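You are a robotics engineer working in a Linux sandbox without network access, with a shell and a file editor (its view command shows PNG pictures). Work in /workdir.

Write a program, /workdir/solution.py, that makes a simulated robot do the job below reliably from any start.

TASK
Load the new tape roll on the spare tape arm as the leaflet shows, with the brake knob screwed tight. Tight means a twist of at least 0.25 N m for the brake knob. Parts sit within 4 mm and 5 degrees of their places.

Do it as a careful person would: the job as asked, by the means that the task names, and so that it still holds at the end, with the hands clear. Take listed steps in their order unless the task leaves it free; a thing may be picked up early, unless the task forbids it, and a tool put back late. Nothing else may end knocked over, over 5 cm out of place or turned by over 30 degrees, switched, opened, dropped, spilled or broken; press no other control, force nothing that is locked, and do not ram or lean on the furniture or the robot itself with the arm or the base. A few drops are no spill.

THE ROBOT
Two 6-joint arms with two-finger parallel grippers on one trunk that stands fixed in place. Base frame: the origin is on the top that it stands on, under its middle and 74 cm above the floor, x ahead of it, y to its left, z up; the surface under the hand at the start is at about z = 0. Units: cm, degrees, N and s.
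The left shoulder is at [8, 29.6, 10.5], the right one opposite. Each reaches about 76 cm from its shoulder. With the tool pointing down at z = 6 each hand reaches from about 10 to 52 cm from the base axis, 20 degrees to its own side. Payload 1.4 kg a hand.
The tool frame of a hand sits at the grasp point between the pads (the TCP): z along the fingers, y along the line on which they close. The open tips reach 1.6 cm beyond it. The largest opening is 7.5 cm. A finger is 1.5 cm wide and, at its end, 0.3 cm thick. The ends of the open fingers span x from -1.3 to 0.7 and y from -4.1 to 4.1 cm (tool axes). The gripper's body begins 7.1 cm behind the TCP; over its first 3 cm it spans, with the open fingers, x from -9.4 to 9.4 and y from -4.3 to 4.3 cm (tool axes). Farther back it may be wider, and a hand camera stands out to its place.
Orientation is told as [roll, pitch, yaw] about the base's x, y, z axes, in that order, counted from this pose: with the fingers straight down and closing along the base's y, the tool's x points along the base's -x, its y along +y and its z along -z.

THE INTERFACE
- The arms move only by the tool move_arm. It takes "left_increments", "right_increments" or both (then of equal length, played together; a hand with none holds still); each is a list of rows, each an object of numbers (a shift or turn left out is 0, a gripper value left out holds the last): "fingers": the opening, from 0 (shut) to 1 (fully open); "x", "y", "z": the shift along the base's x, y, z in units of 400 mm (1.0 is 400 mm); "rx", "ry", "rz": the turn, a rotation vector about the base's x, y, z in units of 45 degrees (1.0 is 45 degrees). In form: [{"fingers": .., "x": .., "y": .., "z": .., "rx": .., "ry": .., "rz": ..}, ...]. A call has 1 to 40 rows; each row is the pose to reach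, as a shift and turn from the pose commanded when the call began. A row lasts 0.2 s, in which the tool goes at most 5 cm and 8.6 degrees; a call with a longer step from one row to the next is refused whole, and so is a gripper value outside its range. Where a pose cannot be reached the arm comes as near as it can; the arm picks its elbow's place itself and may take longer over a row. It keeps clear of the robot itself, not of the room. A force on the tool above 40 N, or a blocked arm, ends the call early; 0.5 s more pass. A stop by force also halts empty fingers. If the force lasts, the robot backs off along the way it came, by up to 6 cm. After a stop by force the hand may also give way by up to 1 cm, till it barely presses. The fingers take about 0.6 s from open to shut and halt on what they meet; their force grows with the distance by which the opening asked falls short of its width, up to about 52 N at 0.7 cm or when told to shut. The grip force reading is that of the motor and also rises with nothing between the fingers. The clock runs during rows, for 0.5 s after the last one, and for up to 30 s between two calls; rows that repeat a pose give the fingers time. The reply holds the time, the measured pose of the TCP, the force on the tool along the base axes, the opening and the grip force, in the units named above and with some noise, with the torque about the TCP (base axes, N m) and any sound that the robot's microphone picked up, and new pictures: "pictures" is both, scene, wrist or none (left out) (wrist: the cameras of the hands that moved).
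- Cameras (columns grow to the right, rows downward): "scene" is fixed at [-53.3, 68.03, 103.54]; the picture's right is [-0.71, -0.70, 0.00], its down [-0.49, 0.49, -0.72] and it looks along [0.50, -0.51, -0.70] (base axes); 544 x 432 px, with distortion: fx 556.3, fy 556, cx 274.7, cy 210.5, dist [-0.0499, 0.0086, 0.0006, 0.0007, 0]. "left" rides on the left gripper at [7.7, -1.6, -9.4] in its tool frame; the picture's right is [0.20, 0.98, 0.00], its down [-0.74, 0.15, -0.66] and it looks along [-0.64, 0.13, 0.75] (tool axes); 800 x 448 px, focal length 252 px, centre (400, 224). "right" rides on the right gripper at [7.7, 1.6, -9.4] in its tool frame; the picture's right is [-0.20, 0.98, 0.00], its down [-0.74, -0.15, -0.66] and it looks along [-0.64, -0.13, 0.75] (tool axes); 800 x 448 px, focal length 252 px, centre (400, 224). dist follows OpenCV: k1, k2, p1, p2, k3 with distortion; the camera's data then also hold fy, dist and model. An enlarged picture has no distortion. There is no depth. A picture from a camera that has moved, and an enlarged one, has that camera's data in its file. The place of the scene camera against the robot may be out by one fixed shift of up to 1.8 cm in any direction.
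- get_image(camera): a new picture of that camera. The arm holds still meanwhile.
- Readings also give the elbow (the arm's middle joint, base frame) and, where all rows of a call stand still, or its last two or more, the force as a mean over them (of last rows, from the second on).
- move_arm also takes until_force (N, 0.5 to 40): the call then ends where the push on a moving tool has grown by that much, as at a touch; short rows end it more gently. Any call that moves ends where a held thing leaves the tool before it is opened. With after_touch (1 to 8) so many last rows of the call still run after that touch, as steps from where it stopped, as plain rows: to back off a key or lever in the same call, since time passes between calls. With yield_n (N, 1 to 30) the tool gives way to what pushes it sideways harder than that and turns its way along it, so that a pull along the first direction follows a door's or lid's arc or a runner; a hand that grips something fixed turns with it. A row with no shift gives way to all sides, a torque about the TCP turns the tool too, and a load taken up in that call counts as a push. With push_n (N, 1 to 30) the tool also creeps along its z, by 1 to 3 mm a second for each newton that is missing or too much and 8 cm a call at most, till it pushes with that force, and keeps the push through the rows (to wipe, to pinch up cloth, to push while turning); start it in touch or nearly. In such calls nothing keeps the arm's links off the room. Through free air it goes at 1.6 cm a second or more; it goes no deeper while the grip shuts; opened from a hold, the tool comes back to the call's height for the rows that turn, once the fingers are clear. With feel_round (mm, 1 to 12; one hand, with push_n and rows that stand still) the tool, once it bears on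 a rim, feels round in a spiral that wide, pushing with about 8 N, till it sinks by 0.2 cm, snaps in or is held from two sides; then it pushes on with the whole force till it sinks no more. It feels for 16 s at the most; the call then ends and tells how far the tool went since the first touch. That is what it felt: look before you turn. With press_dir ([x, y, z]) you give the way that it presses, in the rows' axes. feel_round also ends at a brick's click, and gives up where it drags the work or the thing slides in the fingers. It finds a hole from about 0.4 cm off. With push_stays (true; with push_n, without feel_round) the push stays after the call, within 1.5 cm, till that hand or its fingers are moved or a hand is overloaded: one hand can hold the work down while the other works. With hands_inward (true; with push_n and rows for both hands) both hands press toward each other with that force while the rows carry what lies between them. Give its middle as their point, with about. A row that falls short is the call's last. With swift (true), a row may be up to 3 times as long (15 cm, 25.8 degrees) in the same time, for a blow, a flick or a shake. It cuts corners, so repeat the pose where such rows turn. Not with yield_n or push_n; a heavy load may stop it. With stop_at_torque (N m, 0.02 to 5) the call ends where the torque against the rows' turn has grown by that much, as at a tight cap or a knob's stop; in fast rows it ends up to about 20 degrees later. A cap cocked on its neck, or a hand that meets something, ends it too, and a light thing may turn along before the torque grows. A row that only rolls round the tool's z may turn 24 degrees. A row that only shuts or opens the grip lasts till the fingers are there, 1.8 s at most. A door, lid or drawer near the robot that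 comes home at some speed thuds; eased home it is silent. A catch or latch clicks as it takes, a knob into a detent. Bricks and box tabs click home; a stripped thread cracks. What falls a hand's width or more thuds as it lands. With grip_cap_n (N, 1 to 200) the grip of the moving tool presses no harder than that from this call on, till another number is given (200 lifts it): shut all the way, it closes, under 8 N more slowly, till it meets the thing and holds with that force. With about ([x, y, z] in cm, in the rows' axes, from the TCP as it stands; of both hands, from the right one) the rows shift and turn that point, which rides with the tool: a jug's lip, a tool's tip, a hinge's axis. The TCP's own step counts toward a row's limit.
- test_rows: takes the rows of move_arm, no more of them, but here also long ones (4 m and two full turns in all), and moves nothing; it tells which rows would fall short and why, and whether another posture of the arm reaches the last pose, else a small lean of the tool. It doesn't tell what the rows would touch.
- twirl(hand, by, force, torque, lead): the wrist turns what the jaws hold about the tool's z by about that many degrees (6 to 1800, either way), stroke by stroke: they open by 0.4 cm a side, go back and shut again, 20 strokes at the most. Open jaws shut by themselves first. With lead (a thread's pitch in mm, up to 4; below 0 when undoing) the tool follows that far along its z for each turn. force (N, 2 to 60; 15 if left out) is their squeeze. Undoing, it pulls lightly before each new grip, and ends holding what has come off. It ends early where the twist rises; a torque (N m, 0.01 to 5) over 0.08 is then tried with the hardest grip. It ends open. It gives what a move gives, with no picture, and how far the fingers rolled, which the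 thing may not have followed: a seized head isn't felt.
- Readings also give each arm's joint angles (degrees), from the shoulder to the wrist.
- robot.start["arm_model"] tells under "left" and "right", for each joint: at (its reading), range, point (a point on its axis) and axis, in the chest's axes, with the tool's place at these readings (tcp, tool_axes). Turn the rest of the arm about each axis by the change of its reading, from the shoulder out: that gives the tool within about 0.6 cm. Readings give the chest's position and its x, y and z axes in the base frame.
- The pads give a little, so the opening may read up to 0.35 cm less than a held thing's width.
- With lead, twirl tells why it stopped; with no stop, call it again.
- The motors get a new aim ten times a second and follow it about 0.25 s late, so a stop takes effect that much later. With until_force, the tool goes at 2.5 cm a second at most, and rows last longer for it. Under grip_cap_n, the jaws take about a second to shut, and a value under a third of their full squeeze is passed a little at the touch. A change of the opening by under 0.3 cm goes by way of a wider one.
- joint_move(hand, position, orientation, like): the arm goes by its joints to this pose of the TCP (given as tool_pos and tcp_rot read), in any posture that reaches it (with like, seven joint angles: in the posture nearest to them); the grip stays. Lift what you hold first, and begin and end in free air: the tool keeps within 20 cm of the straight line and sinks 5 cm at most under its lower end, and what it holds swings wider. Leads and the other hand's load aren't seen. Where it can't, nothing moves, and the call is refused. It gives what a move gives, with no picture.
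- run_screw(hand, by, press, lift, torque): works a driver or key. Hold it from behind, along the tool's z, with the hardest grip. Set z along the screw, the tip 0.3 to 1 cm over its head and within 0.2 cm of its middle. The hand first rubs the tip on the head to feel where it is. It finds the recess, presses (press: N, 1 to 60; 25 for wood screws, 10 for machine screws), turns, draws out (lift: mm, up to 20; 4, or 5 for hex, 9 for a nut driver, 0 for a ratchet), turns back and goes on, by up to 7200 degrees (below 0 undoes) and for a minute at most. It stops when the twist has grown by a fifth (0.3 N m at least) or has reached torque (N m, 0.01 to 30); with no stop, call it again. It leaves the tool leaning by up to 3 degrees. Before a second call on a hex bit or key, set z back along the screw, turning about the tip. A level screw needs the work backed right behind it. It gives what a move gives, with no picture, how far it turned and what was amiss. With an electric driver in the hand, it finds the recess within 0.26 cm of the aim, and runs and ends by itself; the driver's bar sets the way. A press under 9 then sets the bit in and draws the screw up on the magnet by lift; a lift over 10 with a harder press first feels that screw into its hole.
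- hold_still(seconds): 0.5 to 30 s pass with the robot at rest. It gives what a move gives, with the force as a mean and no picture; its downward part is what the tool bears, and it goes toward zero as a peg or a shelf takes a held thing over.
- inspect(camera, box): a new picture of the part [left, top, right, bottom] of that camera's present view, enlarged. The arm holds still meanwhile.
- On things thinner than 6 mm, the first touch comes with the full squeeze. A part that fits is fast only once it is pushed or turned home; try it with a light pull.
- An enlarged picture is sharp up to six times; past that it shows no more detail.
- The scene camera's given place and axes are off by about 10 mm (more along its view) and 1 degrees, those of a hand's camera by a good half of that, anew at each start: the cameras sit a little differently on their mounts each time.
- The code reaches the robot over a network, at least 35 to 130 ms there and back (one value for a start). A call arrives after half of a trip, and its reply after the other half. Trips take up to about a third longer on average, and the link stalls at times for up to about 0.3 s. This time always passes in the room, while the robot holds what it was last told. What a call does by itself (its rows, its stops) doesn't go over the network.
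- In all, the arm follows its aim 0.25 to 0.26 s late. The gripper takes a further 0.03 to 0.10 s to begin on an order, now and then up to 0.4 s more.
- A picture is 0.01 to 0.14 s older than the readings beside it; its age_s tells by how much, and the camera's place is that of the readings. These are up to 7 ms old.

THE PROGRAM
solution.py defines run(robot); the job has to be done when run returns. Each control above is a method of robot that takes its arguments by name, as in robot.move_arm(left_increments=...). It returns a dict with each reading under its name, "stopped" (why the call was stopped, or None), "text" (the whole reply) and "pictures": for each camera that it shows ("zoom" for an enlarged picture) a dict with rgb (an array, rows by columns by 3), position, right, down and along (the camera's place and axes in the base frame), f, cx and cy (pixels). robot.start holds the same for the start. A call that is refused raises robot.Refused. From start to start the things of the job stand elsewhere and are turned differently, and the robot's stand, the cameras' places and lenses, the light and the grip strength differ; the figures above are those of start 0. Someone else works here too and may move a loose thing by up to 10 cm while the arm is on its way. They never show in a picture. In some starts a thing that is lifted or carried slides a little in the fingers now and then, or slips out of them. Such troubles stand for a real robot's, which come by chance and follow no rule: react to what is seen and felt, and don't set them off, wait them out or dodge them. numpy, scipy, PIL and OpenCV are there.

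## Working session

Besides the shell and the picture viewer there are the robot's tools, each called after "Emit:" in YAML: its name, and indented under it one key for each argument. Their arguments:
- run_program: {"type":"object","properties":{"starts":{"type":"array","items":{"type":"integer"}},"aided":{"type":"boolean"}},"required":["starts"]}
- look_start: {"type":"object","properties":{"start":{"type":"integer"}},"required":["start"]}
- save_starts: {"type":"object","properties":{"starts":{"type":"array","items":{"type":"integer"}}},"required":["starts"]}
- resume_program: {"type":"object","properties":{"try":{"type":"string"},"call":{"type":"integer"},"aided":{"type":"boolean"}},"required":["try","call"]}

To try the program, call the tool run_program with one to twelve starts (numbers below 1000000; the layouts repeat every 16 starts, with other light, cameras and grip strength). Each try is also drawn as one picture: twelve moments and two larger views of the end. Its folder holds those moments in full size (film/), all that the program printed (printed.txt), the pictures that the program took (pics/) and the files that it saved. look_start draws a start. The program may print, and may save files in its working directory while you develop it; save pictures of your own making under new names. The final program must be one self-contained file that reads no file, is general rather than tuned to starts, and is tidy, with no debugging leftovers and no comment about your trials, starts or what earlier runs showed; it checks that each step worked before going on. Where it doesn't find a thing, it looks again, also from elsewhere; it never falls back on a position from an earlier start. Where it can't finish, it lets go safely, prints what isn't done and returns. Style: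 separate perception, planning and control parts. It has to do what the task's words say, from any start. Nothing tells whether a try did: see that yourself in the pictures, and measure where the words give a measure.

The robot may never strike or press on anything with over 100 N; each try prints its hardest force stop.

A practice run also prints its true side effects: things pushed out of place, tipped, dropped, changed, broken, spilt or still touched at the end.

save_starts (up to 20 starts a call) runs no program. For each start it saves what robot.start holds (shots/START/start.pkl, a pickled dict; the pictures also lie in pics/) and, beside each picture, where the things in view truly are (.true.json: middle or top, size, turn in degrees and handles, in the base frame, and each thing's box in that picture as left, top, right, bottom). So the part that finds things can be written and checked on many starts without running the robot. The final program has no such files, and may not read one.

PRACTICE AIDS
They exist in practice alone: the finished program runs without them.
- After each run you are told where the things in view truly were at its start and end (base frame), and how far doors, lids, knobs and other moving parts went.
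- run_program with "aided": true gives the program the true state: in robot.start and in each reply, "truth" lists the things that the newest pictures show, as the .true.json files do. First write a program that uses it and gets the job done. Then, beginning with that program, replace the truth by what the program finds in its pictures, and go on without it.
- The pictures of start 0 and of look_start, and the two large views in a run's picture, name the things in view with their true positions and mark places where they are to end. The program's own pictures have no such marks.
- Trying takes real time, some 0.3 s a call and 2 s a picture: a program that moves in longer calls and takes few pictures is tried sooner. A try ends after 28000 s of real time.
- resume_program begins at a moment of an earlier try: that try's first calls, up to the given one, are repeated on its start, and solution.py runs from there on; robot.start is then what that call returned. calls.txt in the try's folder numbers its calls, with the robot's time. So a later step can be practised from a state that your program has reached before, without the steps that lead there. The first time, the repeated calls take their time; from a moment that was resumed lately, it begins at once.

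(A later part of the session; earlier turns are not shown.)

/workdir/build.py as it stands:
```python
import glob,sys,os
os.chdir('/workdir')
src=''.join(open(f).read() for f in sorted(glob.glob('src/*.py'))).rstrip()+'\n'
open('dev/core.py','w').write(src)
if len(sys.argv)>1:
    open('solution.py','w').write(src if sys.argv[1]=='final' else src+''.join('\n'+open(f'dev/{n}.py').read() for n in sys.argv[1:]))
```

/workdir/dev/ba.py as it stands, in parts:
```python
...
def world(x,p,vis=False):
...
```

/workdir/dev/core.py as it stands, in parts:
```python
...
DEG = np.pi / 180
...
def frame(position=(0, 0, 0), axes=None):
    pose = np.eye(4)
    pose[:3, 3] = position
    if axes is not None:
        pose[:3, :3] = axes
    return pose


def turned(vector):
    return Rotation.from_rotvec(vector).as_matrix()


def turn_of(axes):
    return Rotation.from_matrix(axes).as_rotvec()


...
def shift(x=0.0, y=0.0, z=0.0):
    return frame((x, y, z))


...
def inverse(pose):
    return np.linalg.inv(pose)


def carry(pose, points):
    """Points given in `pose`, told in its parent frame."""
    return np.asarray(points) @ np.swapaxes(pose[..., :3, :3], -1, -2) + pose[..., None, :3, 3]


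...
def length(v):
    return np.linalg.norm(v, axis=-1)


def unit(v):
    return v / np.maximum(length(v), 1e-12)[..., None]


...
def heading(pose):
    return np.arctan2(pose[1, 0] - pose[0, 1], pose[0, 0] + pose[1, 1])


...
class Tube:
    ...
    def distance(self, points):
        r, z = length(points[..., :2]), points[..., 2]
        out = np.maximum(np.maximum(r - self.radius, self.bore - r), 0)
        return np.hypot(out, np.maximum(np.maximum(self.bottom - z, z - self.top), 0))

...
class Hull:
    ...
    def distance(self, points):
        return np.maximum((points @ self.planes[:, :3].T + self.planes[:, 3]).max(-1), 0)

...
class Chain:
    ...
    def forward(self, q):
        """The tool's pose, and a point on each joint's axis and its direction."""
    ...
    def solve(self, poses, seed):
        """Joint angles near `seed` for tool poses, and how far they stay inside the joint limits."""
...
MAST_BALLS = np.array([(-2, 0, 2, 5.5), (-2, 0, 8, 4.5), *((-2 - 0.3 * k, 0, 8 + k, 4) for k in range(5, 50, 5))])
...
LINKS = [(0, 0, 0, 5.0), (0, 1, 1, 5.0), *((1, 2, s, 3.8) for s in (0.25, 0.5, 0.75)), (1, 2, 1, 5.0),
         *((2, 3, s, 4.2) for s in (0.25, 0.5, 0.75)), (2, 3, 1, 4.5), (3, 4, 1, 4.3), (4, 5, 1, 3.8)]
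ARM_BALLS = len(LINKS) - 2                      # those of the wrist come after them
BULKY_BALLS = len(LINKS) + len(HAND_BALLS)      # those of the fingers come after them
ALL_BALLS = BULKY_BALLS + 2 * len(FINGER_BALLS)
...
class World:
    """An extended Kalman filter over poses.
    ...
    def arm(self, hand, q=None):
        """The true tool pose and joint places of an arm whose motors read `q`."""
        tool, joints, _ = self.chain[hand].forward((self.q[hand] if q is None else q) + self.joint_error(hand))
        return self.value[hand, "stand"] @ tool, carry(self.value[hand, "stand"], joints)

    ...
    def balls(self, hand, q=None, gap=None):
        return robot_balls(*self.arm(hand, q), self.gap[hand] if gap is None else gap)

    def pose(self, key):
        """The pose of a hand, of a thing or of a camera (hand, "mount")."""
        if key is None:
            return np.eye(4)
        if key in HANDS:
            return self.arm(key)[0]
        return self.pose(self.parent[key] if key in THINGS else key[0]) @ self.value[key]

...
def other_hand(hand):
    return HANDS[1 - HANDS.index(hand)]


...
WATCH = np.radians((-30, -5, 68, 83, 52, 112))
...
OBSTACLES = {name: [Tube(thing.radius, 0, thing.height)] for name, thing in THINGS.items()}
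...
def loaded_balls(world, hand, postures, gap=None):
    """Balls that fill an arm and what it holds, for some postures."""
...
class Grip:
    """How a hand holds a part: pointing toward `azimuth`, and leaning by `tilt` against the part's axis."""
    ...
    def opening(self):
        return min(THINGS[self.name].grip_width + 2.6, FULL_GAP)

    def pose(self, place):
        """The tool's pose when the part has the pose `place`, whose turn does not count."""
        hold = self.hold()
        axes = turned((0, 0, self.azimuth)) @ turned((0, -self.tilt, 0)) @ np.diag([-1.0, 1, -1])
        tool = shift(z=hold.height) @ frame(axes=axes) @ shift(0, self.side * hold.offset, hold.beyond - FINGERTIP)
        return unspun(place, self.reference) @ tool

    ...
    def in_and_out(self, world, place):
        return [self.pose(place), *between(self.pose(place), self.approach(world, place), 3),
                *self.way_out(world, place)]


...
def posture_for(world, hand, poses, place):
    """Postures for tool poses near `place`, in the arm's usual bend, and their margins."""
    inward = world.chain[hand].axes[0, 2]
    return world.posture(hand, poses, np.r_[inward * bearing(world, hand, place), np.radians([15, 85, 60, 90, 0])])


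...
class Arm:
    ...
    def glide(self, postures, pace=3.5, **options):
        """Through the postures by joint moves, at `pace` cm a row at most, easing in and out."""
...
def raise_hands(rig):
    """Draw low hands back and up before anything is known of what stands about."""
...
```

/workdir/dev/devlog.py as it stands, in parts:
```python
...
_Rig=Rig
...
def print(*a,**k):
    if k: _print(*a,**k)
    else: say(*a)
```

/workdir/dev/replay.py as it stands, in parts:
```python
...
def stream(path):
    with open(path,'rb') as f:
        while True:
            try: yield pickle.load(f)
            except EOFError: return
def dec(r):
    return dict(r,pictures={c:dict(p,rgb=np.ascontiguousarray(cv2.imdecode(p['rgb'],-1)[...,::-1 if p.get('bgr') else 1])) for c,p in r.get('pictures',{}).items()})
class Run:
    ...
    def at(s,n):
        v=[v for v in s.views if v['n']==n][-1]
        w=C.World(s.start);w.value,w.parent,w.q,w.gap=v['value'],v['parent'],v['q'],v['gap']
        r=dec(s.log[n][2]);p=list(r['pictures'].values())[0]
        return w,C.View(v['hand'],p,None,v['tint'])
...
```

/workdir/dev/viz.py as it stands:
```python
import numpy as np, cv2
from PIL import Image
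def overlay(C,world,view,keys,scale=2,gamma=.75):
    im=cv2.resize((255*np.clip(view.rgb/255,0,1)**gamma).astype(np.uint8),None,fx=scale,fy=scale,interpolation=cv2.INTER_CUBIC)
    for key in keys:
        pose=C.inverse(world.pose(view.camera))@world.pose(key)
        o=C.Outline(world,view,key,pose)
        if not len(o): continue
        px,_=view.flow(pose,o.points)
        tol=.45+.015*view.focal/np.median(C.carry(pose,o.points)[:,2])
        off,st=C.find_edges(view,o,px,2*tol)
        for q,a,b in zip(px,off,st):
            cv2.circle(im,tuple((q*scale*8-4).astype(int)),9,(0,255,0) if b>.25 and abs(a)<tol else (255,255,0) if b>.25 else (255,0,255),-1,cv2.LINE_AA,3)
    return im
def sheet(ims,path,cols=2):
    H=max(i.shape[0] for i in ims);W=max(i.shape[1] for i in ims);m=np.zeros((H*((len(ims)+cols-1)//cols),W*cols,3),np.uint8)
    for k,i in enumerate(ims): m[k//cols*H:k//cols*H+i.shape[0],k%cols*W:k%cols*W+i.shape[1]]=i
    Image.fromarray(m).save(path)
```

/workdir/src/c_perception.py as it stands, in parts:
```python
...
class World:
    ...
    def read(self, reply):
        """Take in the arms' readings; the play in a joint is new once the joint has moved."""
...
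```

```bash
cd /workdir && cat dev/show.sh; cat dev/devlog.py; cat dev/replay.py; bash dev/show.sh 040_start211 86 100 all; cat src/a_geometry.py | sed -n 1,258p
```

```text
#!/bin/bash
# show.sh RUN FROM TO [all]
awk -v a=$2 -v b=$3 '{n=substr($1,2)+0; if(n>=a&&n<=b)print}' /workdir/runs/$1/detail.txt | ( if [ -z "$4" ]; then grep -v "^\[[0-9]* [0-9]*s\]       " | grep -v "slide z"; else cat; fi ) | cut -c1-${W:-190}
import pickle,time,sys,traceback,copy
np.set_printoptions(precision=2,suppress=True,linewidth=200)
class Log:
    def __init__(s,robot):
        s.r=robot;s.start=robot.start;s.Refused=robot.Refused;s.f=open('log.pkl','wb');s.n=0;s.truth={};s.put('start',{},robot.start);s.t=0
    def put(s,n,k,r):
        r=dict(r);r['pictures']={c:dict(p,rgb=cv2.imencode('.jpg',p['rgb'][...,::-1],[cv2.IMWRITE_JPEG_QUALITY,98,cv2.IMWRITE_JPEG_SAMPLING_FACTOR,cv2.IMWRITE_JPEG_SAMPLING_FACTOR_444])[1],bgr=True) for c,p in r.get('pictures',{}).items()}
        for t in r.get('truth') or []: s.truth[t['name'].split()[-1]]=t
        pickle.dump((n,k,r),s.f);s.f.flush()
    def __getattr__(s,n):
        if n.startswith('__'): raise AttributeError(n)
        def f(**k):
            r=getattr(s.r,n)(**k);s.n+=1;s.put(n,k,r);s.t=r.get('time_s',s.t)
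            odd=[l for l in r['text'].split('\n') if not l.startswith(('head pan','left_','right_','time_s','chest','left joints','right joints'))]
            if odd and n not in('inspect','get_image'): note('!',odd)
            return r
        return f
DETAIL=open('detail.txt','w')
def note(*a):
    print(f'[{RIG[0].robot.n} {RIG[0].robot.t:.0f}s]',*a,file=DETAIL,flush=True)
_print=print
def say(*a):
    _print(f'[{RIG[0].robot.n}]',*a);note('**',*a)
_track,_match=track,match_outline
VIEWS=open('views.pkl','wb');LAST=[];STATES=open('states.pkl','wb')
def match_outline(w,v,k,*a):
    m=_match(w,v,k,*a);LAST.append(m);return m
def track(w,v,key,*a,**k):
    LAST.clear();r=_track(w,v,key,*a,**k);ms=[m for m in LAST if m]
    if ms:
        m=max(ms,key=lambda m:m.quality)
        if RIG[0].robot.n>23 and key not in HANDS: note(f'      {v.hand} x{v.focal/251.6:.1f} {key} {bool(r)} n{m.count} q{m.quality:.2f}',m.twist[:3],np.degrees(m.twist[3:]))
        pickle.dump(dict(n=RIG[0].robot.n,hand=v.hand,key=key,ok=r,q_=m.quality,value=w.value,parent=w.parent,q=w.q,gap=w.gap,tint=RIG[0].tint(v.hand),focal=v.focal),VIEWS);VIEWS.flush()
    return r
RIG=[]
_Rig=Rig
def Rig(robot):
    RIG.append(_Rig(Log(robot)));return RIG[0]
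def tell(name):
    rig=RIG[0];w=rig.world
    if name not in w.parent or 'arm' not in w.parent: return f'{name} lost'
    t=rig.robot.truth.get(name);P=w.pose(name);A=w.pose('arm')
    c=carry(P,[(0,0,THINGS[name].height/2)])[0]-A[:3,3]
    return f"{name}@{w.parent[name]} {c} lean {lean(P)/DEG:.1f}"+(f" | truth {t['centre']} {t['tilt']}" if t else '')
def feel(arm):
    r=arm.rig.reply;h=arm.hand;D=arm.pose();A=arm.aimed_pose()
    return f'z {D[2,3]:.2f} lag {(D-A)[:3,3]} {np.degrees(turn_of(D[:3,:3]@A[:3,:3].T))} F {r[h+"_wrist_force"]} M {r[h+"_wrist_torque"]} gap {r[h+"_finger_gap"]}'
def snapshot(tag):
    rig=RIG[0];w=rig.world
    pickle.dump(dict(n=rig.robot.n,tag=tag,w=(w.value,w.parent,w.covariance,w.q,w.gap),tints=rig.tints,reply=dict(rig.reply,pictures={}),arms={h:(a.aim,a.sag,a.opening) for h,a in rig.arms.items()}),STATES);STATES.flush()
def short(x):
    if isinstance(x,Grip): return f'<{x.name} {x.hand} t{x.tilt/DEG:.0f} s{x.side} a{x.azimuth/DEG:.0f}>'
    if isinstance(x,np.ndarray) and x.shape==(4,4): return f'{x[:3,3]} l{lean(x)/DEG:.0f}'
    if isinstance(x,Arm): return x.hand
    return str(x) if isinstance(x,(str,int,float,bool)) else ''
def traced(f,owner=None):
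    def g(*a,**k):
        name=next((x.name if isinstance(x,Grip) else x for x in a if isinstance(x,Grip) or isinstance(x,str) and x in THINGS),None)
        if name is None: name=next((x.load() for x in a if isinstance(x,Arm)),None)
        if f.__name__ in('fit','tighten','recover','search','rescue','put_away'): snapshot(f.__name__)
        note('>',f.__name__,*map(short,a))
        try: r=f(*a,**k)
        except Setback as e: note('X',f.__name__,e);raise
        if owner: note('<',f.__name__,short(r),'twist %.2f'%a[0].twist(),feel(a[0].arm),tell('knob'))
        else: note('<',f.__name__,short(r),tell(name) if name else '')
        return r
    return g
for _n in 'tighten unscrew study_stack lay_down recover search take reach_for put_down mount line_up lower let_go study_load measure_seat put_away'.split(): globals()[_n]=traced(globals()[_n])
for _n in 'fit rescue set_aside'.split(): setattr(Job,_n,traced(getattr(Job,_n)))
for _n in 'stroke measure pull_tight undo'.split(): setattr(Screwing,_n,traced(getattr(Screwing,_n),True))
_slide=Arm.slide
def slide(s,*a,**k):
    _slide(s,*a,**k)
    if s.load(): note('    slide',feel(s))
Arm.slide=slide
_survey=survey
def survey(rig):
    _survey(rig)
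    for n in THINGS: note(tell(n))
    if 'arm' in rig.world.parent: note('spindle',rig.world.pose('arm')[:3,3],heading(rig.world.pose('arm'))/DEG)
_lf=locate_fallen
FALLEN=open('fallen.pkl','wb')
def locate_fallen(w,views,name,place):
    pickle.dump(dict(w=(w.value,w.parent,w.covariance,w.q,w.gap),name=name,place=place,truth=RIG[0].robot.truth.get(name),views=[dict(vars(v),rgb=cv2.imencode('.png',np.clip(v.rgb*.7,0,255).astype(np.uint8))[1],slopes={},reply=dict(v.reply,pictures={})) for v in views]),FALLEN);FALLEN.flush()
    note('> locate_fallen',name,place,len(views));_lf(w,views,name,place);note('< locate_fallen',tell(name))
def print(*a,**k):
    if k: _print(*a,**k)
    else: say(*a)
import pickle,cv2,numpy as np,sys
sys.path.insert(0,'/workdir/dev')
import core as C
from viz import *
def stream(path):
    with open(path,'rb') as f:
        while True:
            try: yield pickle.load(f)
            except EOFError: return
def dec(r):
    return dict(r,pictures={c:dict(p,rgb=np.ascontiguousarray(cv2.imdecode(p['rgb'],-1)[...,::-1 if p.get('bgr') else 1])) for c,p in r.get('pictures',{}).items()})
class Run:
    def __init__(s,d):
        s.log=list(stream(f'/workdir/runs/{d}/log.pkl'));s.views=list(stream(f'/workdir/runs/{d}/views.pkl'));s.start=dec(s.log[0][2])
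    def at(s,n):
        v=[v for v in s.views if v['n']==n][-1]
        w=C.World(s.start);w.value,w.parent,w.q,w.gap=v['value'],v['parent'],v['q'],v['gap']
        r=dec(s.log[n][2]);p=list(r['pictures'].values())[0]
        return w,C.View(v['hand'],p,None,v['tint'])
    def truth(s,n):
        T={}
        for _,_,r in s.log[:n+1]:
            for t in r.get('truth') or []: T[t['name'].split()[-1]]=t
        return T
if __name__=='__main__':
    R=Run(sys.argv[1]);ims=[]
    for n in map(int,sys.argv[3:]):
        w,v=R.at(n);im=overlay(C,w,v,list(w.parent),1);cv2.putText(im,str(n),(5,20),0,.7,(255,255,255),2);ims.append(im)
    sheet(ims,sys.argv[2])
[86 164s] < reach_for  roll@None [ 7.54 14.62  2.41] lean 0.2 | truth [38.4, 24.5, 2.4] 0
[88 168s]     slide z 4.55 lag [-1.45  0.28 -1.97] [1.13 4.36 0.1 ] F [-1.9, -0.3, -9.2] M [0.3, 0.02, -0.01] gap 4.49
[89 170s]     slide z 8.96 lag [-1.26  0.45 -2.19] [ 1.39  4.76 -0.1 ] F [0.7, 0.5, -8.1] M [0.34, 0.06, -0.05] gap 4.49
[90 172s] > study_load  left
[91 172s]       left x1.4 roll True n159 q0.84 [-0.01  0.05  0.02] [-0.14  0.17  0.  ]
[91 172s] < study_load  roll@left [ 4.12 15.3   8.14] lean 5.0 | truth [34.9, 25.2, 8.0] 5
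[91 172s] < take  roll@left [ 4.12 15.3   8.14] lean 5.0 | truth [34.9, 25.2, 8.0] 5
[91 172s] > mount  <roll left t20 s1 a-46>
[94 187s] ! ['right hand out of reach, approached as far as the arm can: row 27 (row 27: the arm would meet the other arm; short by 1.6 cm and 4.0 degrees)']
[94 187s] X mount the right arm stopped: out of reach
[94 187s] X fit the right arm stopped: out of reach
[94 187s] ** Setback: the right arm stopped: out of reach.
[94 187s] > recover 
[96 189s] > put_away  left
[97 196s] > put_down  <roll left t20 s1 a9> [26. 39.  0.] l0
[100 203s]       left x1.0 roll True n157 q0.80 [-0.    0.    0.01] [0.04 0.01 0.  ]
[100 203s] > study_load  left
"""Load a tape roll on the spare tape arm: hub, roll, keeper disc, then the brake knob, tight.

The hands' cameras fit outline models to the things; one filter turns those fits into the things'
poses and the arms' calibration.  Each step is chosen from what is seen, so a part that was moved
or has slipped is found again and the job goes on from there.

The file's parts: geometry, models, perception, planning, control, and the job that ties them
together.  Lengths are in cm and angles in radians.  Poses are 4 x 4 matrices, and the twist of a
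pose is (shift, rotation vector).
"""
from collections import Counter
from contextlib import contextmanager, suppress
from copy import deepcopy
from dataclasses import dataclass, field, replace
from functools import cached_property
from itertools import dropwhile, product

import cv2
import numpy as np
from scipy.ndimage import maximum_filter
from scipy.optimize import minimize
from scipy.sparse.csgraph import shortest_path
from scipy.spatial import ConvexHull
from scipy.spatial.transform import Rotation

HANDS = ("left", "right")
DEG = np.pi / 180


class Setback(Exception):
    """A step did not work out; the job may look again and repeat it."""


# ======================================================================================
# Geometry
# ======================================================================================

def frame(position=(0, 0, 0), axes=None):
    pose = np.eye(4)
    pose[:3, 3] = position
    if axes is not None:
        pose[:3, :3] = axes
    return pose


def turned(vector):
    return Rotation.from_rotvec(vector).as_matrix()


def turn_of(axes):
    return Rotation.from_matrix(axes).as_rotvec()


def nudge(twist):
    return frame(twist[:3], turned(twist[3:]))


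def twist_of(pose):
    return np.r_[pose[:3, 3], turn_of(pose[:3, :3])]


def shift(x=0.0, y=0.0, z=0.0):
    return frame((x, y, z))


def spin(angle):
    return frame(axes=turned((0, 0, angle)))


def inverse(pose):
    return np.linalg.inv(pose)


def carry(pose, points):
    """Points given in `pose`, told in its parent frame."""
    return np.asarray(points) @ np.swapaxes(pose[..., :3, :3], -1, -2) + pose[..., None, :3, 3]


def skew(v):
    return np.array([[0, -v[2], v[1]], [v[2], 0, -v[0]], [-v[1], v[0], 0]])


def adjoint(pose):
    """Maps a twist given in `pose` to the same motion told in its parent frame."""
    axes = pose[:3, :3]
    return np.block([[axes, skew(pose[:3, 3]) @ axes], [np.zeros((3, 3)), axes]])


def length(v):
    return np.linalg.norm(v, axis=-1)


def unit(v):
    return v / np.maximum(length(v), 1e-12)[..., None]


def lean(pose):
    """The angle between a pose's z axis and its parent's."""
    return np.arccos(np.clip(pose[2, 2], -1, 1))


def heading(pose):
    return np.arctan2(pose[1, 0] - pose[0, 1], pose[0, 0] + pose[1, 1])


def unspun(pose, reference):
    """A pose without the turn about its own z axis that it has against `reference`."""
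    return pose @ spin(-heading(inverse(reference) @ pose))


def wrap(angle, period=2 * np.pi):
    return (angle + period / 2) % period - period / 2


def between(start, end, count):
    """`count` poses on the straight way from `start` (left out) to `end`."""
    swing = turn_of(end[:3, :3] @ start[:3, :3].T)
    return np.array([frame(start[:3, 3] + s * (end - start)[:3, 3], turned(s * swing) @ start[:3, :3])
                     for s in np.arange(1, count + 1) / count])


def ring(radius, z, count, start=0.0, end=2 * np.pi):
    a = start + (end - start) * (np.arange(count) + 0.5) / count
    return np.c_[radius * np.cos(a), radius * np.sin(a), np.full(count, z)]


class Tube:
    """An upright cylinder about the z axis, solid or with a bore."""

    def __init__(self, radius, bottom, top, colour=None, bore=0.0, bevel=0.0):
        self.radius, self.bottom, self.top, self.bore = radius, bottom, top, bore
        self.colour, self.bevel = colour, bevel

    def hit(self, eye, rays):
        """How far along each ray the solid begins (infinite for a miss)."""
        def crossing(radius):
            a = rays[:, 0] ** 2 + rays[:, 1] ** 2 + 1e-12
            b = rays[:, 0] * eye[..., 0] + rays[:, 1] * eye[..., 1]
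            square = b * b - a * (eye[..., 0] ** 2 + eye[..., 1] ** 2 - radius ** 2)
            root = np.sqrt(np.maximum(square, 0))
            return (-b - root) / a, (-b + root) / a

        ends = (np.array([[self.bottom], [self.top]]) - eye[..., 2]) / (rays[:, 2] + 1e-12)
        near, far = crossing(self.radius)
        near, far = np.maximum(near, ends.min(0)), np.minimum(far, ends.max(0))
        if self.bore:
            enter, leave = crossing(self.bore)
            near = np.where((enter < near) & (near < leave), leave, near)
        return np.where((near < far) & (near > 0), near, np.inf)

    def distance(self, points):
        r, z = length(points[..., :2]), points[..., 2]
        out = np.maximum(np.maximum(r - self.radius, self.bore - r), 0)
        return np.hypot(out, np.maximum(np.maximum(self.bottom - z, z - self.top), 0))

    def edges(self, eye, spacing):
        """Points and tangents on every line that can be part of the outline."""
        points, tangents = [], []
        for radius, z in product(filter(None, (self.radius, self.bore)), (self.bottom, self.top)):
            rim = ring(radius, z, max(16, int(2 * np.pi * radius / spacing)))
            points.append(rim)
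            tangents.append(np.cross((0, 0, 1 / radius), rim))
        count = int((self.top - self.bottom) / spacing)
        if count and length(eye[:2]) > self.radius:
            heights = self.bottom + (self.top - self.bottom) * (np.arange(count) + 0.5) / count
            for side in (1, -1):
                a = np.arctan2(eye[1], eye[0]) + side * np.arccos(self.radius / length(eye[:2]))
                points.append(np.outer(heights, (0, 0, 1)) + self.radius * np.array([np.cos(a), np.sin(a), 0]))
                tangents.append(np.tile((0.0, 0.0, 1.0), (count, 1)))
        return np.vstack(points), np.vstack(tangents)


class Hull:
    """The convex hull of some corner points."""

    def __init__(self, corners, colour=None, bevel=0.0):
        self.colour, self.bevel = colour, bevel
        corners = np.array(corners, float)
        hull = ConvexHull(corners)
        self.planes = np.unique(hull.equations.round(7), axis=0)
        self.lines = np.array([
            corners[np.intersect1d(hull.simplices[a], hull.simplices[b])]
            for a, beside in enumerate(hull.neighbors) for b in beside
            if a < b and hull.equations[a, :3] @ hull.equations[b, :3] < 0.9995])

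    def hit(self, eye, rays):
        slope = self.planes[:, :3] @ rays.T + 1e-12
        reach = -(self.planes[:, :3] @ np.atleast_2d(eye).T + self.planes[:, 3:]) / slope
        near = np.where(slope < 0, reach, -np.inf).max(0)
        far = np.where(slope > 0, reach, np.inf).min(0)
        return np.where((near < far) & (near > 0), near, np.inf)

    def distance(self, points):
        return np.maximum((points @ self.planes[:, :3].T + self.planes[:, 3]).max(-1), 0)

    def edges(self, eye, spacing):
        """Points and tangents on its edges, which are the same for any eye."""
        spans = self.lines[:, 1] - self.lines[:, 0]
        counts = np.ceil(length(spans) / spacing).astype(int)
        which = np.repeat(np.arange(len(counts)), counts)
        share = np.concatenate([(np.arange(n) + 0.5) / n for n in counts])
        return self.lines[which, 0] + share[:, None] * spans[which], unit(spans)[which]


def box(xs, ys, zs, colour=None, bevel=0.0):
    return Hull(list(product(xs, ys, zs)), colour, bevel)


def prism(outline, bottom, top, colour, bevel=0.0):
    return Hull([(x, y, z) for x, y, *_ in outline for z in (bottom, top)], colour, bevel)


class Chain:
    """The kinematics of one arm as its motors see it.  Works on stacks of postures too."""

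    def __init__(self, start, hand):
        model, moving = start["arm_model"][hand], [0, 1, 3, 4, 5, 6]
        chest = frame(start["chest position"], Rotation.from_matrix(np.array(start["chest axes"]).T).as_matrix())
        self.moving = moving
        self.zero = np.radians(model["at"])[moving]
        self.limits = np.radians(model["range"])[moving]
        self.limits[2, 0] = 20 * DEG        # a straighter elbow adds no reach
        self.points = carry(chest, np.array(model["point"])[moving])
        self.axes = unit(np.array(model["axis"])[moving] @ chest[:3, :3].T)
        self.tool = chest @ frame(model["tcp"], Rotation.from_matrix(np.array(model["tool_axes"]).T).as_matrix())
        self.screws = np.zeros((6, 4, 4))
        for screw, point, axis in zip(self.screws, self.points, self.axes):
            screw[:3, :3], screw[:3, 3] = skew(axis), np.cross(point, axis)

    def forward(self, q):
        """The tool's pose, and a point on each joint's axis and its direction."""
        angle = (np.asarray(q) - self.zero)[..., None, None]
        links = np.eye(4) + np.sin(angle) * self.screws + (1 - np.cos(angle)) * (self.screws @ self.screws)
        for k in range(1, 6):
            links[..., k, :, :] = links[..., k - 1, :, :] @ links[..., k, :, :]
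        points = np.einsum("...kij,kj->...ki", links[..., :3, :3], self.points) + links[..., :3, 3]
        return links[..., 5, :, :] @ self.tool, points, np.einsum("...kij,kj->...ki", links[..., :3, :3], self.axes)

    def solve(self, poses, seed):
        """Joint angles near `seed` for tool poses, and how far they stay inside the joint limits."""
        q = np.broadcast_to(seed, poses.shape[:-2] + (6,)).copy()
        lever = 15.0
        for _ in range(50):
            tool, points, axes = self.forward(q)
            swing = poses[..., :3, :3] @ np.swapaxes(tool[..., :3, :3], -1, -2)
            error = np.concatenate([(poses - tool)[..., :3, 3],
                                    lever * turn_of(swing.reshape(-1, 3, 3)).reshape(q.shape[:-1] + (3,))], -1)
            if np.abs(error).max() < 1e-3:
                break
            rates = np.concatenate([np.cross(axes, tool[..., None, :3, 3] - points), lever * axes], -1)
            damped = rates @ np.swapaxes(rates, -1, -2) + 0.3 * np.eye(6)
            step = np.linalg.solve(damped, rates @ error[..., None])[..., 0]
            q += step / np.maximum(1, np.abs(step).max(-1, keepdims=True) / 0.4)
            q[..., 2] = np.maximum(q[..., 2], self.limits[2, 0])
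        margin = np.minimum(q - self.limits[:, 0], self.limits[:, 1] - q).min(-1)
        return q, np.where(np.abs(error).max(-1) < 0.02, margin, -np.inf)
```

View /workdir/runs/040_start107/film.png

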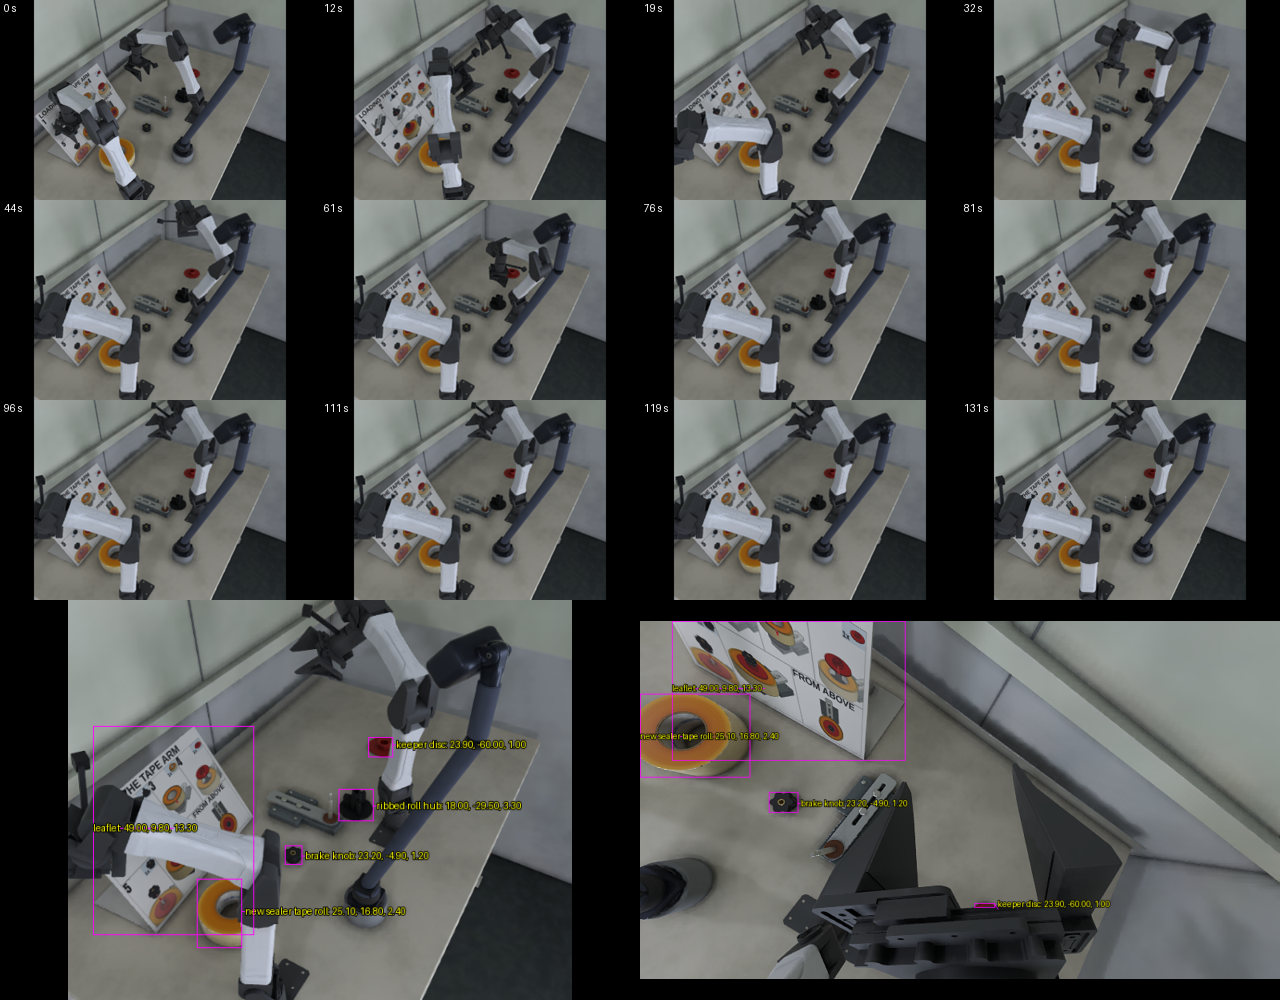

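```bash
cd /workdir/dev && cat > st.py <<'EOF'
import sys,pickle,numpy as np
sys.path.insert(0,'/workdir/dev')
import core as C
from replay import stream,dec
np.set_printoptions(precision=2,suppress=True,linewidth=200)
def state(run,tag=None,n=None):
    d=f'/workdir/runs/{run}';st=dec(next(stream(d+'/log.pkl'))[2]);w=C.World(st)
    S=[s for s in stream(d+'/states.pkl') if (tag is None or s['tag']==tag) and (n is None or s['n']>=n)][0]
    w.value,w.parent,w.covariance,w.q,w.gap=S['w'];return w
def parts(world,hand,postures,gap=None,skip=(),others=None):
    from core import length,unit,LINKS,ARM_BALLS,BULKY_BALLS,ALL_BALLS,MAST_BALLS,OBSTACLES,carry,inverse,other_hand
    centres,radii=C.loaded_balls(world,hand,postures,gap)
    upper_arm, moving, beyond_wrist = slice(6), slice(2, None), slice(len(LINKS), None)
    def apart(these, oc, orr):
        gaps = length(centres[..., these, None, :] - oc[..., None, :, :]) - orr
        return (gaps - radii[these, None]).min((-1, -2))
    heights = centres[..., 2] - radii
    foot, shoulder, wrist = (centres[..., ball, :2] for ball in (0, 1, ARM_BALLS))
    R=dict(h=heights[..., 2:BULKY_BALLS].min(-1),sing=((wrist - foot) * unit(shoulder - foot)).sum(-1) - 4.0,mast=apart(moving, MAST_BALLS[:, :3], MAST_BALLS[:, 3]),self=apart(beyond_wrist, centres[..., upper_arm, :], radii[upper_arm]) - 1.5)
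    for q in [None] if others is None else others: R['other']=apart(moving, *world.balls(other_hand(hand), q)) - 1.0
    radii[BULKY_BALLS:ALL_BALLS] -= 0.5
    for name, parent in world.parent.items():
        if parent != hand and name not in skip:
            local = carry(inverse(world.pose(name)), centres[..., moving, :])
            R[name]=np.min([(solid.distance(local) - radii[moving]).min(-1) for solid in OBSTACLES[name]],0)
    return R
EOF
cat > t1.py <<'EOF'
from st import *
from dataclasses import replace
w=state('040_start107','rescue');DEG=C.DEG
for n in w.parent: print(n,w.pose(n)[:3,3],C.heading(w.pose(n))/DEG)
print(np.degrees(w.chain['right'].limits).T, w.arm('right')[1])
place=w.pose('hub')
for hand in C.HANDS:
  for tilt in range(-45,70,5):
    best=[]
    for az in range(0,360,15):
        g=C.Grip('hub',hand,tilt*DEG,1,az*DEG)
        poses=np.array(g.in_and_out(w,place));q,m=C.posture_for(w,hand,poses,place)
        if m.min()>-10*DEG:
            R={k:v.min() for k,v in parts(w,hand,q,g.opening(),['hub'],[C.WATCH]).items()}
            k=min(R,key=R.get);best.append((min(R[k]-.8,m.min()/DEG-3),az,k,R[k],m.min()/DEG,np.degrees(q[0]).round()))
    best.sort(key=lambda b:-b[0])
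    for b in best[:2]: print(hand,tilt,'az',b[1],b[2],'%.1f'%b[3],'margin %.1f'%b[4],b[5])
EOF
OMP_NUM_THREADS=1 python t1.py
```

```text
roll [25.   17.51  0.  ] 1.2101091859114558e-05
disc [ 23.71 -59.69  -0.  ] -7.22380701396924e-06
arm [ 20.85 -19.57   0.  ] -0.053063741128389796
knob [23.08 -4.39 -0.01] 3.7633207306837098
hub [ 17.9  -29.05   0.  ] 14.568915364744162
[[-148.  -88.   20.  -88.    2. -118.]
 [ 173.  118.  175.   88.  178.  118.]] [[  5.86 -29.79   6.36]
 [  7.52 -30.79  10.48]
 [  4.74 -29.53  36.71]
 [ 21.19 -39.14  53.25]
 [ 27.71 -42.83  49.47]
 [ 27.4  -40.1   44.94]]
left -40 az 150 other -4.5 margin -9.6 [  90.   57.   50.   51.  123. -128.]
left -35 az 150 other -4.3 margin -8.9 [  89.   60.   41.   60.  118. -127.]
left 40 az 270 other 0.3 margin 18.6 [ 75.  53.  48.  41.  80. -11.]
left 40 az 285 other -0.3 margin 21.4 [78. 52. 50. 39. 91.  2.]
left 45 az 255 arm 0.4 margin 25.9 [ 73.  51.  53.  36.  67. -24.]
left 45 az 270 arm 0.2 margin 35.6 [ 75.  47.  62.  28.  79. -11.]
left 50 az 255 arm -0.2 margin 36.5 [ 72.  48.  62.  26.  65. -23.]
left 50 az 240 arm -0.2 margin 15.7 [ 70.  56.  45.  42.  53. -38.]
left 55 az 285 other -0.2 margin 55.9 [78. 40. 80.  6. 92.  2.]
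left 55 az 300 other -1.3 margin 52.1 [ 82.  42.  76.  10. 107.  13.]
left 60 az 285 arm -0.2 margin 63.9 [78. 38. 87. -4. 92.  2.]
left 60 az 300 other -1.1 margin 60.2 [ 82.  40.  84.  -0. 108.  11.]
left 65 az 285 h -0.4 margin 60.1 [ 78.  37.  93. -14.  92.   1.]
left 65 az 300 other -1.1 margin 64.2 [ 83.  39.  90. -10. 110.  10.]
right -45 az 120 self -2.2 margin -4.1 [ 74.  -5. 147.  72. 120. -39.]
right -45 az 255 self -1.5 margin -4.2 [-61.  -1. 144.  73.  62.  33.]
right -40 az 255 self -1.6 margin -3.2 [-59.  -7. 144.  73.  64.  38.]
right -40 az 120 self -2.2 margin -3.4 [ 71. -11. 147.  73. 118. -43.]
right -35 az 105 self -1.2 margin -2.4 [ 59.  -9. 142.  73. 114. -42.]
right -35 az 255 self -1.6 margin -2.4 [-56. -12. 144.  73.  66.  42.]
right -30 az 105 self -1.3 margin -1.5 [ 56. -14. 142.  73. 112. -47.]
right -30 az 270 self -0.8 margin -1.5 [-45. -10. 139.  73.  70.  40.]
right -25 az 270 self -1.0 margin -0.6 [-42. -15. 140.  73.  73.  44.]
right -25 az 90 arm -1.5 margin -0.6 [ 45. -12. 138.  73. 107. -44.]
right -20 az 90 arm -1.6 margin 0.4 [ 42. -17. 138.  72. 104. -48.]
right -20 az 270 self -1.1 margin 0.3 [-38. -19. 140.  72.  75.  49.]
right -15 az 285 self -0.4 margin 1.3 [-28. -18. 137.  72.  80.  44.]
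right -15 az 300 self 0.6 margin 1.2 [-23. -14. 134.  72.  82.  35.]
right -10 az 315 self 0.7 margin 2.5 [-14. -15. 134.  71.  86.  29.]
right -10 az 300 self 0.2 margin 2.4 [-20. -18. 136.  71.  84.  39.]
right -5 az 315 self 0.8 margin 3.9 [-12. -20. 135.  70.  88.  32.]
right -5 az 60 arm 0.0 margin 3.7 [ 21. -22. 136.  70.  93. -40.]
right 0 az 315 self 0.4 margin 5.0 [ -9. -25. 137.  69.  91.  35.]
right 0 az 60 self -0.1 margin 4.5 [ 17. -26. 138.  69.  90. -44.]
right 5 az 315 self -0.1 margin 5.7 [ -5. -30. 139.  68.  94.  39.]
right 5 az 60 self -0.5 margin 5.1 [ 13. -30. 139.  69.  86. -48.]
right 10 az 315 self -0.5 margin 6.1 [ -0. -34. 140.  67.  97.  43.]
right 10 az 60 self -0.9 margin 5.1 [  8. -34. 140.  68.  82. -53.]
right 15 az 315 self -1.0 margin 5.8 [  5. -38. 142.  67. 102.  48.]
right 15 az 60 self -1.3 margin 4.5 [  2. -37. 142.  69.  78. -59.]
right 20 az 315 self -1.4 margin 4.7 [ 12. -41. 143.  68. 107.  54.]
right 20 az 45 self -1.6 margin 6.1 [ -4. -43. 144.  66.  76. -49.]
right 25 az 45 self -1.7 margin 4.0 [-11. -46. 145.  67.  70. -55.]
right 25 az 315 self -1.8 margin 2.3 [ 19. -44. 145.  69. 112.  60.]
right 30 az 45 self -2.2 margin 0.1 [-19. -48. 147.  68.  64. -62.]
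right 30 az 330 self -3.2 margin 2.5 [ 24. -52. 148.  66. 114.  48.]
right 35 az 30 self -4.3 margin -1.7 [-23. -59. 150.  66.  64. -49.]
right 35 az 345 self -5.3 margin 1.9 [ 24. -63. 151.  64. 111.  32.]
right 40 az 0 self -6.6 margin 1.4 [ 11. -75. 154.  63.  97.   7.]
right 40 az 15 self -5.7 margin -9.7 [-18. -72. 153.  64.  70. -28.]
right 45 az 0 self -7.2 margin -8.1 [ 16. -83. 156.  64. 101.  10.]
right 50 az 0 self -7.8 margin -4.6 [ 23. -88. 157.  64. 108.  14.]
```

```bash
cd /workdir/dev && cat > t2.py <<'EOF'
from st import *
from replay import Run
R=Run('040_start211');DEG=C.DEG
w,_=R.at(91)
for n in (92,93,94,95):
    name,k,r=R.log[n];print(n,name,[ (a,len(b)) for a,b in k.items() if isinstance(b,list)])
    for h in C.HANDS: print('  ',h,r[h+'_joint angles'],r[h+'_tool_pos'])
w.covariance=np.eye(len(w.covariance))
w.read(R.log[93][2])
name,k,r=R.log[94];rows=k['right_increments']
ch=w.chain['right'];q=w.q['right'].copy();P0=ch.forward(q)[0]
for i,row in enumerate(rows):
    P=C.frame(P0[:3,3]+40*np.array([row[a] for a in 'xyz']),C.turned(45*DEG*np.array([row[a] for a in ('rx','ry','rz')]))@P0[:3,:3])
    q=ch.solve(P,q)[0]
    c,rad=w.balls('right',q);oc,orad=w.balls('left');G=C.length(c[:,None]-oc)-rad[:,None]-orad
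    a,b=np.unravel_index(G.argmin(),G.shape)
    print(i+1,np.degrees(q).round(),{k:round(float(v),1) for k,v in parts(w,'right',q).items()},a,b,round(G.min(),1))
print(len(C.LINKS),C.BULKY_BALLS)
EOF
OMP_NUM_THREADS=1 python t2.py; ls ../runs/040_start211/film | head -20; grep -l "out of reach" ../runs/*/detail.txt; grep -h "out of reach, " ../runs/*/detail.txt | cut -c1-220
```

```text
92 move_arm [('left_increments', 17)]
   left [26.9, 6.0, 0.0, 87.1, 69.8, 84.4, -15.8] [34.86, 14.87, 17.16]
   right [-30.0, -4.4, 0.0, 68.0, 82.8, 52.6, 111.3] [39.17, -33.72, 38.93]
93 move_arm [('left_increments', 10)]
   left [27.3, 6.7, 0.0, 86.7, 70.0, 84.9, -16.2] [34.99, 14.78, 17.01]
   right [-30.0, -4.4, 0.0, 68.0, 82.8, 52.6, 111.3] [39.16, -33.72, 38.93]
94 move_arm [('right_increments', 30)]
   left [27.2, 6.7, 0.0, 86.7, 70.0, 84.9, -16.2] [35.0, 14.79, 17.03]
   right [87.3, 29.0, 0.0, 47.7, 85.1, 121.7, 24.5] [15.09, 10.09, 22.43]
95 move_arm [('right_increments', 3)]
   left [27.3, 6.7, 0.0, 86.7, 70.0, 84.9, -16.2] [35.01, 14.78, 17.03]
   right [87.2, 29.1, 0.0, 47.6, 85.2, 121.7, 24.5] [15.1, 10.09, 22.41]
1 [-28.  -4.  68.  83.  53. 110.] {'h': 13.4, 'sing': 22.8, 'mast': 25.9, 'self': 15.2, 'other': 36.7, 'roll': 34.9, 'disc': 35.7, 'arm': 30.0, 'hub': 40.3, 'knob': 19.3} 35 18 37.7
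2 [-25.  -3.  67.  83.  55. 107.] {'h': 13.4, 'sing': 23.2, 'mast': 25.9, 'self': 15.2, 'other': 35.3, 'roll': 34.8, 'disc': 35.6, 'arm': 30.1, 'hub': 40.2, 'knob': 19.2} 35 18 36.3
3 [-20.  -2.  66.  83.  58. 104.] {'h': 13.4, 'sing': 23.8, 'mast': 25.9, 'self': 15.2, 'other': 33.4, 'roll': 33.8, 'disc': 35.6, 'arm': 30.2, 'hub': 40.1, 'knob': 19.0} 35 18 34.4
4 [-15.  -0.  65.  83.  61. 100.] {'h': 13.4, 'sing': 24.5, 'mast': 25.9, 'self': 15.2, 'other': 31.3, 'roll': 31.8, 'disc': 35.4, 'arm': 30.3, 'hub': 39.9, 'knob': 18.9} 24 10 32.3
5 [-10.   1.  64.  83.  64.  96.] {'h': 13.4, 'sing': 25.1, 'mast': 25.8, 'self': 15.2, 'other': 28.5, 'roll': 29.8, 'disc': 35.3, 'arm': 30.2, 'hub': 39.5, 'knob': 18.7} 24 10 29.5
6 [-6.  2. 63. 83. 66. 93.] {'h': 13.4, 'sing': 25.7, 'mast': 25.7, 'self': 15.2, 'other': 25.7, 'roll': 27.8, 'disc': 35.1, 'arm': 28.9, 'hub': 37.6, 'knob': 18.5} 24 10 26.7
7 [-1.  3. 62. 83. 69. 89.] {'h': 13.4, 'sing': 26.3, 'mast': 25.6, 'self': 15.2, 'other': 23.1, 'roll': 25.9, 'disc': 34.9, 'arm': 27.8, 'hub': 35.8, 'knob': 18.3} 24 10 24.1
8 [ 4.  5. 61. 83. 72. 85.] {'h': 13.4, 'sing': 27.0, 'mast': 25.5, 'self': 15.2, 'other': 20.7, 'roll': 24.1, 'disc': 34.7, 'arm': 27.0, 'hub': 34.0, 'knob': 18.2} 24 10 21.7
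9 [ 9.  6. 60. 83. 74. 82.] {'h': 13.3, 'sing': 27.6, 'mast': 25.3, 'self': 15.2, 'other': 18.6, 'roll': 22.2, 'disc': 34.5, 'arm': 26.2, 'hub': 32.2, 'knob': 18.0} 24 10 19.6
10 [13.  7. 59. 83. 77. 78.] {'h': 13.3, 'sing': 28.2, 'mast': 25.1, 'self': 15.2, 'other': 16.7, 'roll': 20.5, 'disc': 34.3, 'arm': 25.5, 'hub': 30.5, 'knob': 17.8} 24 10 17.7
11 [18.  8. 58. 83. 80. 75.] {'h': 13.3, 'sing': 28.8, 'mast': 24.9, 'self': 15.2, 'other': 15.2, 'roll': 18.7, 'disc': 34.0, 'arm': 24.8, 'hub': 28.9, 'knob': 17.6} 24 10 16.2
12 [23.  9. 57. 83. 82. 71.] {'h': 13.3, 'sing': 29.4, 'mast': 24.7, 'self': 15.2, 'other': 14.0, 'roll': 17.0, 'disc': 33.8, 'arm': 24.2, 'hub': 27.3, 'knob': 17.4} 24 10 15.0
13 [27. 10. 57. 83. 85. 68.] {'h': 13.3, 'sing': 30.0, 'mast': 24.4, 'self': 15.2, 'other': 11.7, 'roll': 15.2, 'disc': 33.5, 'arm': 23.6, 'hub': 25.8, 'knob': 17.2} 25 18 12.7
14 [32. 11. 56. 83. 87. 64.] {'h': 13.2, 'sing': 30.6, 'mast': 24.1, 'self': 15.2, 'other': 9.2, 'roll': 13.1, 'disc': 33.2, 'arm': 22.8, 'hub': 24.3, 'knob': 17.0} 25 18 10.2
15 [36. 13. 55. 83. 90. 61.] {'h': 13.2, 'sing': 31.1, 'mast': 23.8, 'self': 14.7, 'other': 7.0, 'roll': 11.3, 'disc': 33.0, 'arm': 20.7, 'hub': 22.4, 'knob': 16.9} 25 18 8.0
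16 [41. 14. 54. 83. 93. 57.] {'h': 13.2, 'sing': 31.7, 'mast': 23.5, 'self': 14.1, 'other': 5.1, 'roll': 9.9, 'disc': 32.4, 'arm': 18.8, 'hub': 20.6, 'knob': 16.7} 25 18 6.1
17 [45. 15. 54. 83. 95. 54.] {'h': 13.1, 'sing': 32.3, 'mast': 22.7, 'self': 13.4, 'other': 3.9, 'roll': 8.9, 'disc': 30.9, 'arm': 17.1, 'hub': 19.0, 'knob': 16.6} 25 18 4.9
18 [50. 16. 54. 83. 98. 51.] {'h': 13.1, 'sing': 33.1, 'mast': 20.8, 'self': 12.9, 'other': 3.1, 'roll': 7.8, 'disc': 29.2, 'arm': 15.3, 'hub': 17.4, 'knob': 16.4} 27 18 4.1
19 [ 55.  17.  53.  83. 101.  47.] {'h': 13.1, 'sing': 33.9, 'mast': 19.0, 'self': 12.4, 'other': 3.0, 'roll': 6.8, 'disc': 27.7, 'arm': 14.0, 'hub': 16.1, 'knob': 16.3} 31 18 4.0
20 [ 59.  19.  53.  83. 105.  44.] {'h': 13.0, 'sing': 34.7, 'mast': 17.3, 'self': 11.8, 'other': 2.9, 'roll': 5.7, 'disc': 26.1, 'arm': 13.0, 'hub': 15.1, 'knob': 16.2} 34 11 3.9
21 [ 63.  20.  53.  83. 108.  41.] {'h': 13.0, 'sing': 35.4, 'mast': 15.6, 'self': 11.3, 'other': 2.7, 'roll': 4.8, 'disc': 24.2, 'arm': 12.5, 'hub': 14.5, 'knob': 16.2} 34 11 3.7
22 [ 68.  21.  53.  83. 111.  38.] {'h': 12.9, 'sing': 36.1, 'mast': 13.9, 'self': 10.8, 'other': 3.6, 'roll': 3.9, 'disc': 22.5, 'arm': 12.6, 'hub': 14.3, 'knob': 16.1} 10 8 4.6
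23 [ 72.  22.  53.  82. 114.  35.] {'h': 12.8, 'sing': 36.8, 'mast': 12.4, 'self': 10.3, 'other': 3.3, 'roll': 3.4, 'disc': 20.9, 'arm': 13.2, 'hub': 14.6, 'knob': 16.1} 10 8 4.3
24 [ 77.  24.  53.  82. 117.  31.] {'h': 12.8, 'sing': 37.5, 'mast': 10.9, 'self': 9.9, 'other': 3.3, 'roll': 4.0, 'disc': 19.6, 'arm': 13.6, 'hub': 15.1, 'knob': 16.2} 10 7 4.3
25 [ 81.  25.  53.  82. 120.  28.] {'h': 12.7, 'sing': 38.1, 'mast': 9.4, 'self': 9.4, 'other': 3.5, 'roll': 4.2, 'disc': 18.5, 'arm': 13.9, 'hub': 15.4, 'knob': 16.2} 10 7 4.5
26 [ 86.  26.  52.  82. 123.  25.] {'h': 12.6, 'sing': 38.8, 'mast': 7.9, 'self': 8.9, 'other': 4.0, 'roll': 4.7, 'disc': 17.7, 'arm': 14.6, 'hub': 16.0, 'knob': 16.3} 10 6 5.0
27 [ 89.  29.  52.  81. 122.  21.] {'h': 12.5, 'sing': 40.1, 'mast': 6.7, 'self': 8.7, 'other': 3.8, 'roll': 5.2, 'disc': 16.2, 'arm': 15.0, 'hub': 15.9, 'knob': 16.2} 10 5 4.8
28 [ 92.  31.  51.  79. 122.  17.] {'h': 12.4, 'sing': 41.4, 'mast': 5.4, 'self': 8.6, 'other': 3.3, 'roll': 6.7, 'disc': 14.9, 'arm': 16.0, 'hub': 16.2, 'knob': 16.2} 10 5 4.3
29 [ 95.  33.  51.  78. 122.  14.] {'h': 12.2, 'sing': 42.2, 'mast': 4.4, 'self': 8.5, 'other': 3.6, 'roll': 8.2, 'disc': 14.2, 'arm': 15.6, 'hub': 16.7, 'knob': 16.2} 10 5 4.6
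30 [ 96.  34.  50.  78. 121.  13.] {'h': 12.2, 'sing': 42.6, 'mast': 3.9, 'self': 8.5, 'other': 3.9, 'roll': 9.0, 'disc': 13.9, 'arm': 15.1, 'hub': 17.1, 'knob': 16.2} 10 5 4.9
12 25
00_0s.png
01_25s.png
02_72s.png
03_106s.png
04_142s.png
05_187s.png
06_265s.png
07_335s.png
08_417s.png
09_517s.png
10_714s.png
11_797s.png
../runs/021_start4/detail.txt
../runs/023_start7/detail.txt
../runs/040_start211/detail.txt
[93 220s] ! ["right hand out of reach, approached as far as the arm can: row 3 (row 3: the arm would meet the robot's body; short by 1.0 cm and 0.0 degrees)"]
[429 845s] ! ["right hand out of reach, approached as far as the arm can: row 4 (row 4: the arm would meet the robot's body; short by 0.4 cm and 0.0 degrees)"]
[441 879s] ! ["right hand out of reach, approached as far as the arm can: row 5 (row 5: the arm would meet the robot's body; short by 0.4 cm and 0.0 degrees)"]
[448 906s] ! ["right hand out of reach, approached as far as the arm can: row 33 (row 33: the arm would meet the robot's body; short by 0.4 cm and 2.0 degrees)"]
[454 932s] ! ["right hand out of reach, approached as far as the arm can: row 34 (row 34: the arm would meet the robot's body; short by 0.6 cm and 4.0 degrees)"]
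[460 957s] ! ["right hand out of reach, approached as far as the arm can: row 33 (row 33: the arm would meet the robot's body; short by 0.3 cm and 2.0 degrees)"]
[467 985s] ! ["right hand out of reach, approached as far as the arm can: row 34 (row 34: the arm would meet the robot's body; short by 0.4 cm and 3.0 degrees)"]
[474 1013s] ! ["right hand out of reach, approached as far as the arm can: row 34 (row 34: the arm would meet the robot's body; short by 0.7 cm and 3.0 degrees)"]
[94 187s] ! ['right hand out of reach, approached as far as the arm can: row 27 (row 27: the arm would meet the other arm; short by 1.6 cm and 4.0 degrees)']
```

```bash
cd /workdir && cat > dev/probe.py <<'EOF'
def run(robot):
    rig=_Rig(robot);w=rig.world;raise_hands(rig)
    for a in rig.arms.values(): a.glide([WATCH])
    rnd=np.random.default_rng(0);out=[]
    arm=rig.arms['right'];ch=arm.chain;arm.glide([np.radians([0,-10,110,70,90,0])])
    def test(arm,q):
        ch=arm.chain;start=ch.forward(arm.aim)[0];poses=ch.forward(np.linspace(arm.aim,q,9)[1:])[0]
        steps=np.c_[(poses-start)[:,:3,3]/40,turn_of(poses[:,:3,:3]@start[:3,:3].T)/(45*DEG)]
        rows=[dict(zip(("x","y","z","rx","ry","rz"),s),fingers=1.0) for s in steps.tolist()]
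        return robot.test_rows(**{arm.hand+'_increments':rows})['text']
    while len(out)<500:
        r,b=rnd.uniform(6,16),rnd.uniform(-90,110)*DEG
        place=shift(6+r*np.cos(b),-29.6+r*np.sin(b),rnd.choice([0,0,3,8]))
        g=Grip(str(rnd.choice(['hub','knob'])),'right',rnd.uniform(-25,40)*DEG,1,b+rnd.uniform(-100,100)*DEG)
        q,m=posture_for(w,'right',g.pose(place),place)
        if m<1*DEG: continue
        c,rad=w.balls('right',q);G=(length(c[len(LINKS):,None]-c[:6])-rad[:6]-rad[len(LINKS):,None])
        if not -3<G.min()<4: continue
        out.append((q,G,test(arm,q)))
    pickle.dump(out,open('probe.pkl','wb'))
EOF
python build.py devlog probe
```

```text
(no output)
```

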